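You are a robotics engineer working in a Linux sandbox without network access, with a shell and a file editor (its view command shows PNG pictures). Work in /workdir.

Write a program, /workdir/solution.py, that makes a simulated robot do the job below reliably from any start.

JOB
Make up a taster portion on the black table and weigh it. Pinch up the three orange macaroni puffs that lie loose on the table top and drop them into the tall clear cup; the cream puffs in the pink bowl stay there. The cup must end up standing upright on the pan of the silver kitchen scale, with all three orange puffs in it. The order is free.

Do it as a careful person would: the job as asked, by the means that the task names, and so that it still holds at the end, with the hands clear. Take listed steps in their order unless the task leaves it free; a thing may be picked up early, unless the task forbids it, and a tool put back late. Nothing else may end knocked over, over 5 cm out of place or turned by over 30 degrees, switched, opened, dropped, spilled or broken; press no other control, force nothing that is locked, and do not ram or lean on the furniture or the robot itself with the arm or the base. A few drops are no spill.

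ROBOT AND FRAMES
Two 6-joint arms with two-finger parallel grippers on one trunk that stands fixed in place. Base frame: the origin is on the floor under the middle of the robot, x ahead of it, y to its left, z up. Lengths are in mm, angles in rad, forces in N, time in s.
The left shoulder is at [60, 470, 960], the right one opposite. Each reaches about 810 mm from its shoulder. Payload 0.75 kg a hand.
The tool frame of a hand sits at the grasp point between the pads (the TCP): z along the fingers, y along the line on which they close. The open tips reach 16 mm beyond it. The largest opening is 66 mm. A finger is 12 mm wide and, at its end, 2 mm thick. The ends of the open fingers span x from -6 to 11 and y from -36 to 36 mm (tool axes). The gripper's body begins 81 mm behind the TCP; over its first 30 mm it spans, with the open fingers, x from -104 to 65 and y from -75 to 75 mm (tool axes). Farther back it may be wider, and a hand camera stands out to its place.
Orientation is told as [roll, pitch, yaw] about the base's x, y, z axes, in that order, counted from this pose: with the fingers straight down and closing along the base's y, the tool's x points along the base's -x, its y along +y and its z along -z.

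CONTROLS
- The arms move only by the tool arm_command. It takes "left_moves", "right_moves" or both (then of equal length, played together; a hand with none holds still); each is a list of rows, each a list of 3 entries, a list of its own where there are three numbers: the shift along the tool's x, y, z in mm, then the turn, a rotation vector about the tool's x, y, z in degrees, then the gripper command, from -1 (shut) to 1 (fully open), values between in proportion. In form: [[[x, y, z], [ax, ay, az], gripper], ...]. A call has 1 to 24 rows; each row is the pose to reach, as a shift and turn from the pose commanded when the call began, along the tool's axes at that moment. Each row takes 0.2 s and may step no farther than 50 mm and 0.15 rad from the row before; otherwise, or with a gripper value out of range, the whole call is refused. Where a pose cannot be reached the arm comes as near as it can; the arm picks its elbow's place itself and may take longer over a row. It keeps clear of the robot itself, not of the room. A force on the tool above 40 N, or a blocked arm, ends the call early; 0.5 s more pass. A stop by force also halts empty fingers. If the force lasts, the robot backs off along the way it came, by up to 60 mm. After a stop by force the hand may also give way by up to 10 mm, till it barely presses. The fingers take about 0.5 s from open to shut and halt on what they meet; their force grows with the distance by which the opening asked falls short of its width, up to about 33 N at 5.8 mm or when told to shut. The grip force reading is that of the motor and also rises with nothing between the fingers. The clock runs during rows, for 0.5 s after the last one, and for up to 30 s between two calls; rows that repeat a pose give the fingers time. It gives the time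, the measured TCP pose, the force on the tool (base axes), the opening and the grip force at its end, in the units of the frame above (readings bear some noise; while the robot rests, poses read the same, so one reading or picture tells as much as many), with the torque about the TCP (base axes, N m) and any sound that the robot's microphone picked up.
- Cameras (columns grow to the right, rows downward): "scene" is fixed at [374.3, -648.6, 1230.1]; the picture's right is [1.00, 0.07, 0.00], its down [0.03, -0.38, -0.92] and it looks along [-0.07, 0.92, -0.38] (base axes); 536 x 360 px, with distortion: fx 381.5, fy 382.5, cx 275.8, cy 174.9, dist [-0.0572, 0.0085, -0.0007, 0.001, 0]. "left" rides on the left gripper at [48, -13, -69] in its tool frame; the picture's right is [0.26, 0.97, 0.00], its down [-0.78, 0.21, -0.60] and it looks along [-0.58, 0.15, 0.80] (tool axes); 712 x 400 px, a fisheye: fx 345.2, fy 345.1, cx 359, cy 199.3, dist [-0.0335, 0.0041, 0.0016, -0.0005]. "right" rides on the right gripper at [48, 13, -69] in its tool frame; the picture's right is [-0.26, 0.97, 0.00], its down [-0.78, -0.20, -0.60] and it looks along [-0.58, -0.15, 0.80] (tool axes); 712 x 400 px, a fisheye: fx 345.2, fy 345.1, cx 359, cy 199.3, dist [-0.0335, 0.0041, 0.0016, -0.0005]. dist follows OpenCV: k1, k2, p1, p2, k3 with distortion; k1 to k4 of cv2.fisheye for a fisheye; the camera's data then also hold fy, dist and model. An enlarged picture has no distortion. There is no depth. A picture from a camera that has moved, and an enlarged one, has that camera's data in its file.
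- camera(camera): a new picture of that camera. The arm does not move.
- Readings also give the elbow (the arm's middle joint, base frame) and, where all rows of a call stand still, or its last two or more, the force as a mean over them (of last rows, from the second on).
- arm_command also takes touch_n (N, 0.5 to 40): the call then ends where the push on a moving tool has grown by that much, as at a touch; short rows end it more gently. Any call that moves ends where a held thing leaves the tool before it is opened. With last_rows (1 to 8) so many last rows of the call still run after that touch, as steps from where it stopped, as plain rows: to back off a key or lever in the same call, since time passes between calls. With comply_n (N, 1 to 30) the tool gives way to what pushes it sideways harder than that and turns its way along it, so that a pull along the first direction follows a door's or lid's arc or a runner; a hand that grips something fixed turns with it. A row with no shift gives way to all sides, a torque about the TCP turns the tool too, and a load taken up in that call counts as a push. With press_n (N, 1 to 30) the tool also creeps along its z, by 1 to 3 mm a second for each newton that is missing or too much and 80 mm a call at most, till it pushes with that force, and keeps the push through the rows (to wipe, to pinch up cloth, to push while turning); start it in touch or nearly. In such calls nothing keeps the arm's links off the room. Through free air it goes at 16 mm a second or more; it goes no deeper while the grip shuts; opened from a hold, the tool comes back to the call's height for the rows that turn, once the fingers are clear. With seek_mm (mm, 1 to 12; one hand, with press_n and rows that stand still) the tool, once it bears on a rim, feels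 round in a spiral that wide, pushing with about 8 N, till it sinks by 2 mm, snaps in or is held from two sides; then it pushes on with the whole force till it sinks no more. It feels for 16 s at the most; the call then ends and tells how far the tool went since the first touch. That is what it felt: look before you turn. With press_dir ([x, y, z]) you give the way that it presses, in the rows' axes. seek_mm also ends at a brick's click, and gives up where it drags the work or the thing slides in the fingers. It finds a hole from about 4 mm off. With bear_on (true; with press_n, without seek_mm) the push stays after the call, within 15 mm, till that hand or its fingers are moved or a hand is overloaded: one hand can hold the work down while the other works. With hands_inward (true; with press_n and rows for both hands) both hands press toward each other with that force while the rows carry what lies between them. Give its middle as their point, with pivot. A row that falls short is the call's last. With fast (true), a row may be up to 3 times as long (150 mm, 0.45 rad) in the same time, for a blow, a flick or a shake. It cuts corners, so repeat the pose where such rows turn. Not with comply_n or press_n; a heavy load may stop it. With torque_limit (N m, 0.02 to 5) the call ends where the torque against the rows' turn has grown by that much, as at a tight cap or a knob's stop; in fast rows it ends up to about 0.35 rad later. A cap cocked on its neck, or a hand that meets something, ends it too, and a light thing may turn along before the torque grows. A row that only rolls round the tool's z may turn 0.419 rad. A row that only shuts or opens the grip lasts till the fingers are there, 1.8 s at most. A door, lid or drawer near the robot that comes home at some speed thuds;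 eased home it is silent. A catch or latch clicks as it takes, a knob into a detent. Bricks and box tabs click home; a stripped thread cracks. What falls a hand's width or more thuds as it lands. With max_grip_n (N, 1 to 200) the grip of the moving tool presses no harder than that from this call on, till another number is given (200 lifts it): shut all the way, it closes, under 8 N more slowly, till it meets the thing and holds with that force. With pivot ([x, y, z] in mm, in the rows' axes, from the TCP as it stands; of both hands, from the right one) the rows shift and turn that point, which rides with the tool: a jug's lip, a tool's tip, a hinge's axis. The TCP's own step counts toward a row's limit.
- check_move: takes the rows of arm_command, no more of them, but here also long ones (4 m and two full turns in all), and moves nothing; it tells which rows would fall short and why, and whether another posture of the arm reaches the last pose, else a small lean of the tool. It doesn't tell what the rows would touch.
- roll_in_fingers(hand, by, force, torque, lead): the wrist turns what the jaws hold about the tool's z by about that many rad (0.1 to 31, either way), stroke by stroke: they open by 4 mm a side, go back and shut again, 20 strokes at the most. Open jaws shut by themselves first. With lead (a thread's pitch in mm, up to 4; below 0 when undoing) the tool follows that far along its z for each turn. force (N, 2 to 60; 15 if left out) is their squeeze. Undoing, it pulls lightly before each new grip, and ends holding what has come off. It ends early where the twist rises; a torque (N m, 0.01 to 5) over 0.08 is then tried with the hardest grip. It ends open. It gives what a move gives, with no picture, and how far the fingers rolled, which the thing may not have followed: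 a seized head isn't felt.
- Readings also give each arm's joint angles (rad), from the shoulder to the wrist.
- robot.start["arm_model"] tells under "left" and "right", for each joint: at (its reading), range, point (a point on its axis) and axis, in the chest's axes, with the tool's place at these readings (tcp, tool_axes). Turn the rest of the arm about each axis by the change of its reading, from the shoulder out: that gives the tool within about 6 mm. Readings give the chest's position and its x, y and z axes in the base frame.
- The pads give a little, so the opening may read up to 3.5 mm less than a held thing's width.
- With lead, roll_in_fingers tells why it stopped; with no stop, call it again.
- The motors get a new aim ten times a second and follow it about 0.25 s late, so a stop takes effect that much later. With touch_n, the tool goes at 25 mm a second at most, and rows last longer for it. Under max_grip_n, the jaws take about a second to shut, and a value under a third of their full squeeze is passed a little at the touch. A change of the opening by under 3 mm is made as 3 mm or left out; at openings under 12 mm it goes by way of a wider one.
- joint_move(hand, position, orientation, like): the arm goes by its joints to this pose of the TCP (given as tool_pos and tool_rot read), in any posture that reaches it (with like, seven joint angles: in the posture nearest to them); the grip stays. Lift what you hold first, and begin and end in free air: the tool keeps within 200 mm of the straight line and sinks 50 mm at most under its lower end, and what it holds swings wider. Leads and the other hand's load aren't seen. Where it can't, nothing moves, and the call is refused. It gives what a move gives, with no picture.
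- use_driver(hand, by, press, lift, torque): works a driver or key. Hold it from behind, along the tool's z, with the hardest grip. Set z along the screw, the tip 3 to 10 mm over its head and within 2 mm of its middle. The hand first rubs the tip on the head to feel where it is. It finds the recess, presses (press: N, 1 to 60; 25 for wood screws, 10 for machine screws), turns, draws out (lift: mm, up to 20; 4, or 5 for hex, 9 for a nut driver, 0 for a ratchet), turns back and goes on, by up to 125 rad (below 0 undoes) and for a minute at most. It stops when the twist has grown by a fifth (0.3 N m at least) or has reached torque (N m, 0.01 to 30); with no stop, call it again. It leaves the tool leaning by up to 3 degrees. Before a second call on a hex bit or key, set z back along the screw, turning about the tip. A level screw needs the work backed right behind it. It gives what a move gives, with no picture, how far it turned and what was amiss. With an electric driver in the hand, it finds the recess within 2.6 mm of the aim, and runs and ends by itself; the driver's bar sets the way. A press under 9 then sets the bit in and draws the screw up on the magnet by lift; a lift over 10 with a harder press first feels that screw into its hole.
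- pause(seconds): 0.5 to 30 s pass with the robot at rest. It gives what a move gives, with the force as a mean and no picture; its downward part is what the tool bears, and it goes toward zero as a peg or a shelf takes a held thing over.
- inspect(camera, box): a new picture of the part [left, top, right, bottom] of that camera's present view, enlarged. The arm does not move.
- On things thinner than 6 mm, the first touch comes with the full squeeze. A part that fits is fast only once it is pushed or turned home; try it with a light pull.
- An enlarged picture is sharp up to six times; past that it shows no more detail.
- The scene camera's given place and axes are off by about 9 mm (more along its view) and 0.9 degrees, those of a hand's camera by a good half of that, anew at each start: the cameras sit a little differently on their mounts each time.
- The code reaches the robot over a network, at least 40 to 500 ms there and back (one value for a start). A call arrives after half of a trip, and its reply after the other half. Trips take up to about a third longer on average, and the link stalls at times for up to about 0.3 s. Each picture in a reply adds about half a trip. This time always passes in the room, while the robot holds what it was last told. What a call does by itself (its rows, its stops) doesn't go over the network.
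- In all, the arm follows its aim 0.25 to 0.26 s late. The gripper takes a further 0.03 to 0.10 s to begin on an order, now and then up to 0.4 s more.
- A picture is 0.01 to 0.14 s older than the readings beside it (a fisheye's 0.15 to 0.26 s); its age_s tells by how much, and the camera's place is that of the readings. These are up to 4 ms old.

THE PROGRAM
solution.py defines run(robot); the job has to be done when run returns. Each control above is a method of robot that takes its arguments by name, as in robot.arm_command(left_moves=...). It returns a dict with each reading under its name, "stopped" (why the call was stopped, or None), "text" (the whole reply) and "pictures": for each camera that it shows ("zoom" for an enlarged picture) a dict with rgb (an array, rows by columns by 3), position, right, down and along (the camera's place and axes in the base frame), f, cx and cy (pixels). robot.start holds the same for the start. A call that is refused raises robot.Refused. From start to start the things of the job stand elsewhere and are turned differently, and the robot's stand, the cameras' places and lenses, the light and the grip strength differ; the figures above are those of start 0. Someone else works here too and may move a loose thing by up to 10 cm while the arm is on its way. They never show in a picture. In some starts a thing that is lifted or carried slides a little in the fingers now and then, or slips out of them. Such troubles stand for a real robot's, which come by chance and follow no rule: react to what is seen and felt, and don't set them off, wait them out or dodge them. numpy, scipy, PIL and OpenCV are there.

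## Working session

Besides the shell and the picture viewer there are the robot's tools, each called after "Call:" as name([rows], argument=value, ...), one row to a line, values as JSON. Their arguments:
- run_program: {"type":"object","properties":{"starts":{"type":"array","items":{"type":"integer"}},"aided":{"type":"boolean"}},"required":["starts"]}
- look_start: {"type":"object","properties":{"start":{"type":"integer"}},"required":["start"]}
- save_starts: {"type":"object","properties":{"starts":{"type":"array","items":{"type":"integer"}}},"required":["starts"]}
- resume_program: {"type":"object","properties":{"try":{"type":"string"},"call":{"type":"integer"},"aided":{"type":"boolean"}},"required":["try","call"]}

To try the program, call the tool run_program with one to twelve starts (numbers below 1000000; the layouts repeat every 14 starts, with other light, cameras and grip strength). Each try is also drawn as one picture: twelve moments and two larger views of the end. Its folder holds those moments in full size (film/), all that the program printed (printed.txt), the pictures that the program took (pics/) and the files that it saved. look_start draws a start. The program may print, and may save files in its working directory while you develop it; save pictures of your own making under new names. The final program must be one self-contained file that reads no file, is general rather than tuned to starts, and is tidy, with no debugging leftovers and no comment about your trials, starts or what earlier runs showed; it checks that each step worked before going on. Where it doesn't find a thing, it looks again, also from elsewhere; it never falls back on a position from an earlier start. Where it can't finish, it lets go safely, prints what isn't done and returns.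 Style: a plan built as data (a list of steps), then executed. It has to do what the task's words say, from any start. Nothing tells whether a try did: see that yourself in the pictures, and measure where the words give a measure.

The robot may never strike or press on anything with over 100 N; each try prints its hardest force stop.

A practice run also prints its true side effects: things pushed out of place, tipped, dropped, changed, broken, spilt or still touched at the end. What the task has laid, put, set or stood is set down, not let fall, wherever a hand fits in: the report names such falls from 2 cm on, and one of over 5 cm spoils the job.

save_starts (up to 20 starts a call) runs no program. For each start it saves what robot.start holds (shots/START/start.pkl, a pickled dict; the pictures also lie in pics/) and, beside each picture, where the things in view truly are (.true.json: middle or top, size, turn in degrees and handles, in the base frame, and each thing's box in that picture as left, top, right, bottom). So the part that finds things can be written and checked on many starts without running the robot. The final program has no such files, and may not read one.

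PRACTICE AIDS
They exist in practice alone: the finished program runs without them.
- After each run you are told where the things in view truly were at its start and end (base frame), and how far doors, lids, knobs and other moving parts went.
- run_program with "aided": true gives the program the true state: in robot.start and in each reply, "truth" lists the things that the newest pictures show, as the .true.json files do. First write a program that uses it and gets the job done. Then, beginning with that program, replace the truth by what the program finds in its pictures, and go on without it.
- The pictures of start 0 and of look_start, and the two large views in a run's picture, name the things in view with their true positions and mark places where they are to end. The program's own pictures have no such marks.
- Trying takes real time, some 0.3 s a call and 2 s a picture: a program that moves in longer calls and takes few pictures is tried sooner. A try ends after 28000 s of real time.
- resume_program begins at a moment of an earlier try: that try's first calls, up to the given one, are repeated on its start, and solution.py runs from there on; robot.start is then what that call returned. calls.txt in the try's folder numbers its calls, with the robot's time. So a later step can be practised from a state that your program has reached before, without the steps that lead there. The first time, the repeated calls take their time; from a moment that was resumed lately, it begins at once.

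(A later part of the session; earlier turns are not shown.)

View /tmp/a.png

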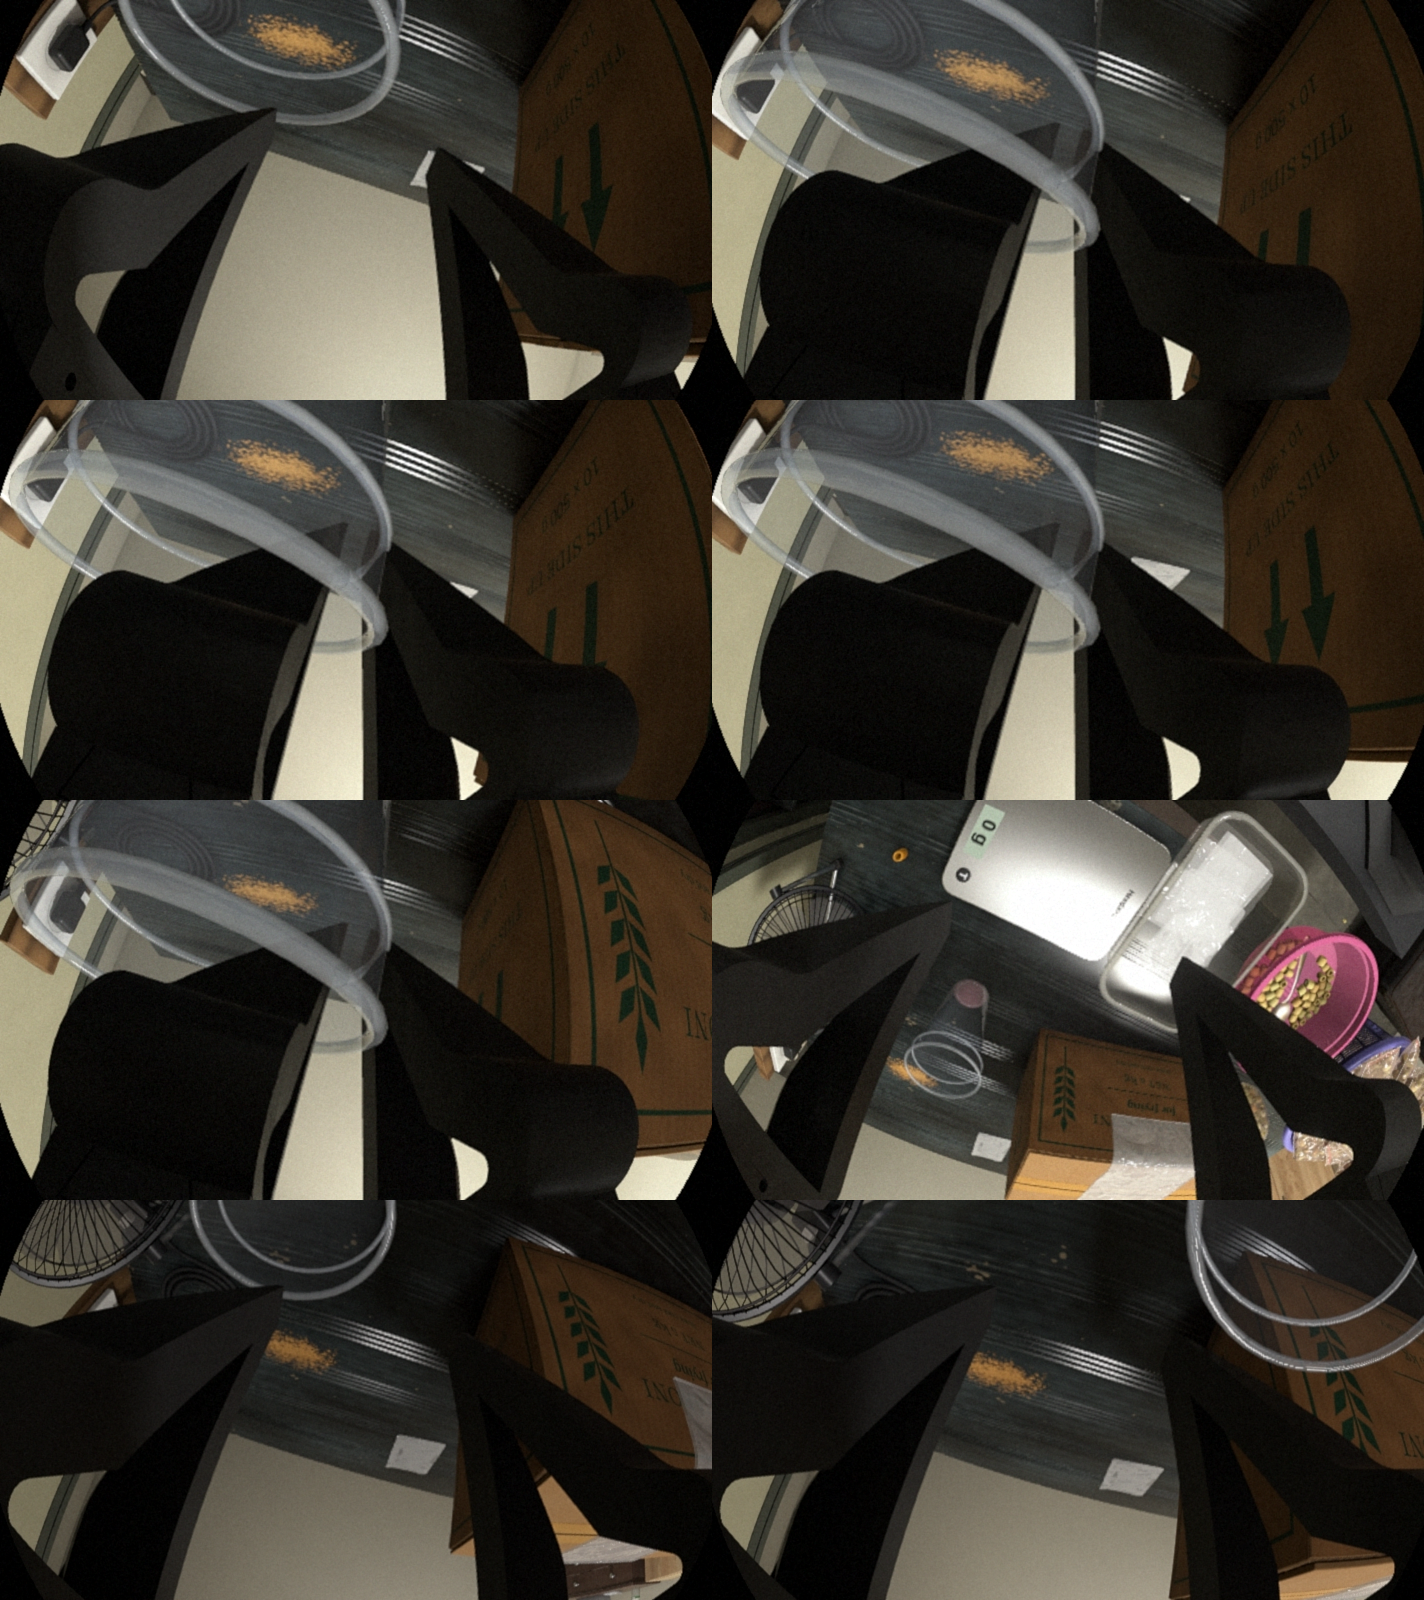

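View /workdir/runs/026_start157/film.png

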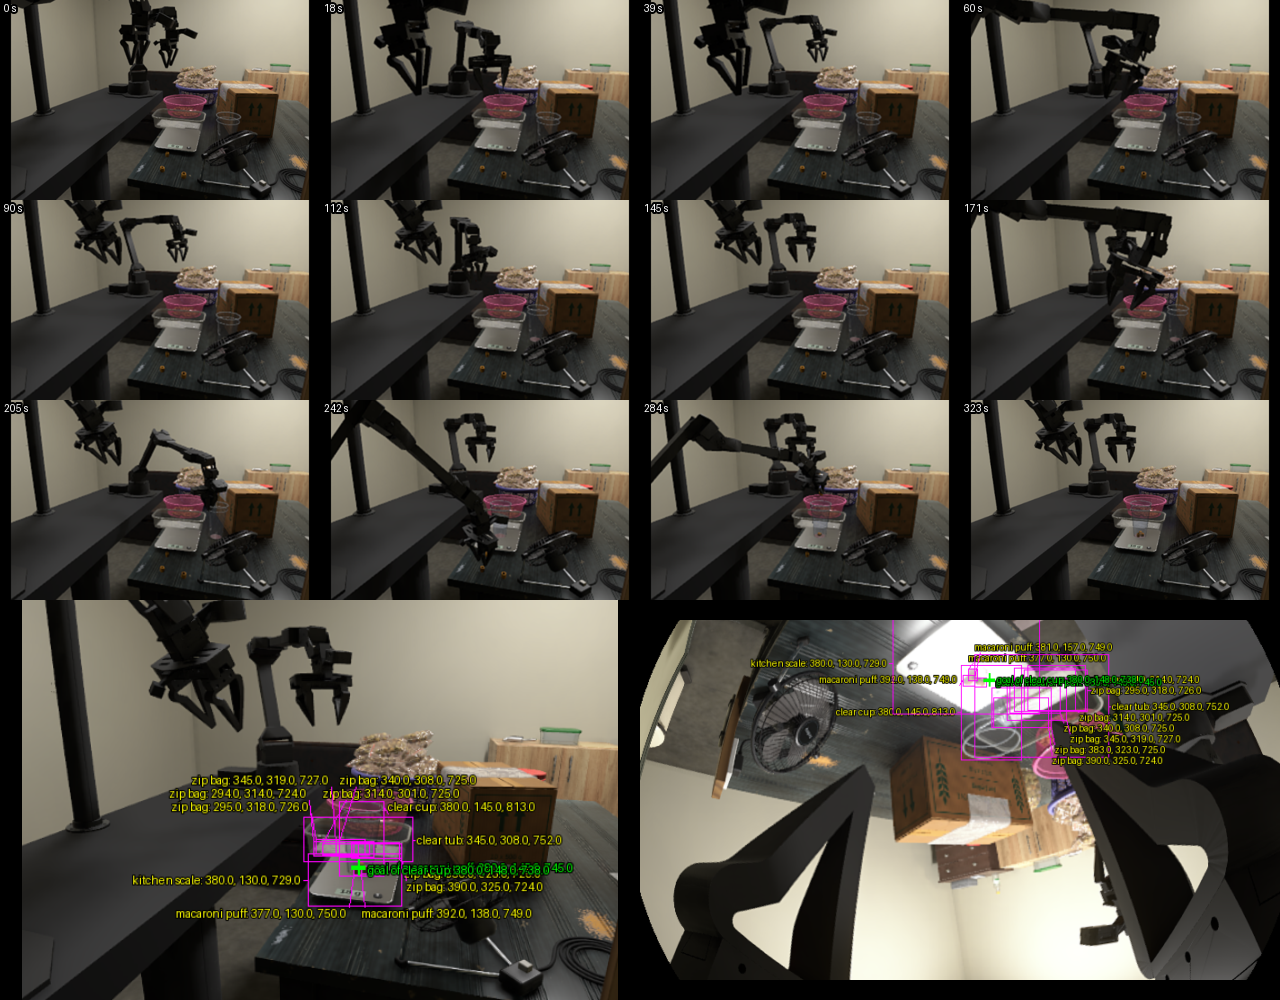

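```bash
cd /workdir && md5sum solution.py final_candidate_4.py && python3 -m py_compile solution.py && echo compiled && wc -l solution.py && grep -nE "truth|pickle|open\(" solution.py
```

```text
20d677ed77ed549fe36584d01717bf8b  solution.py
20d677ed77ed549fe36584d01717bf8b  final_candidate_4.py
compiled
1439 solution.py
```

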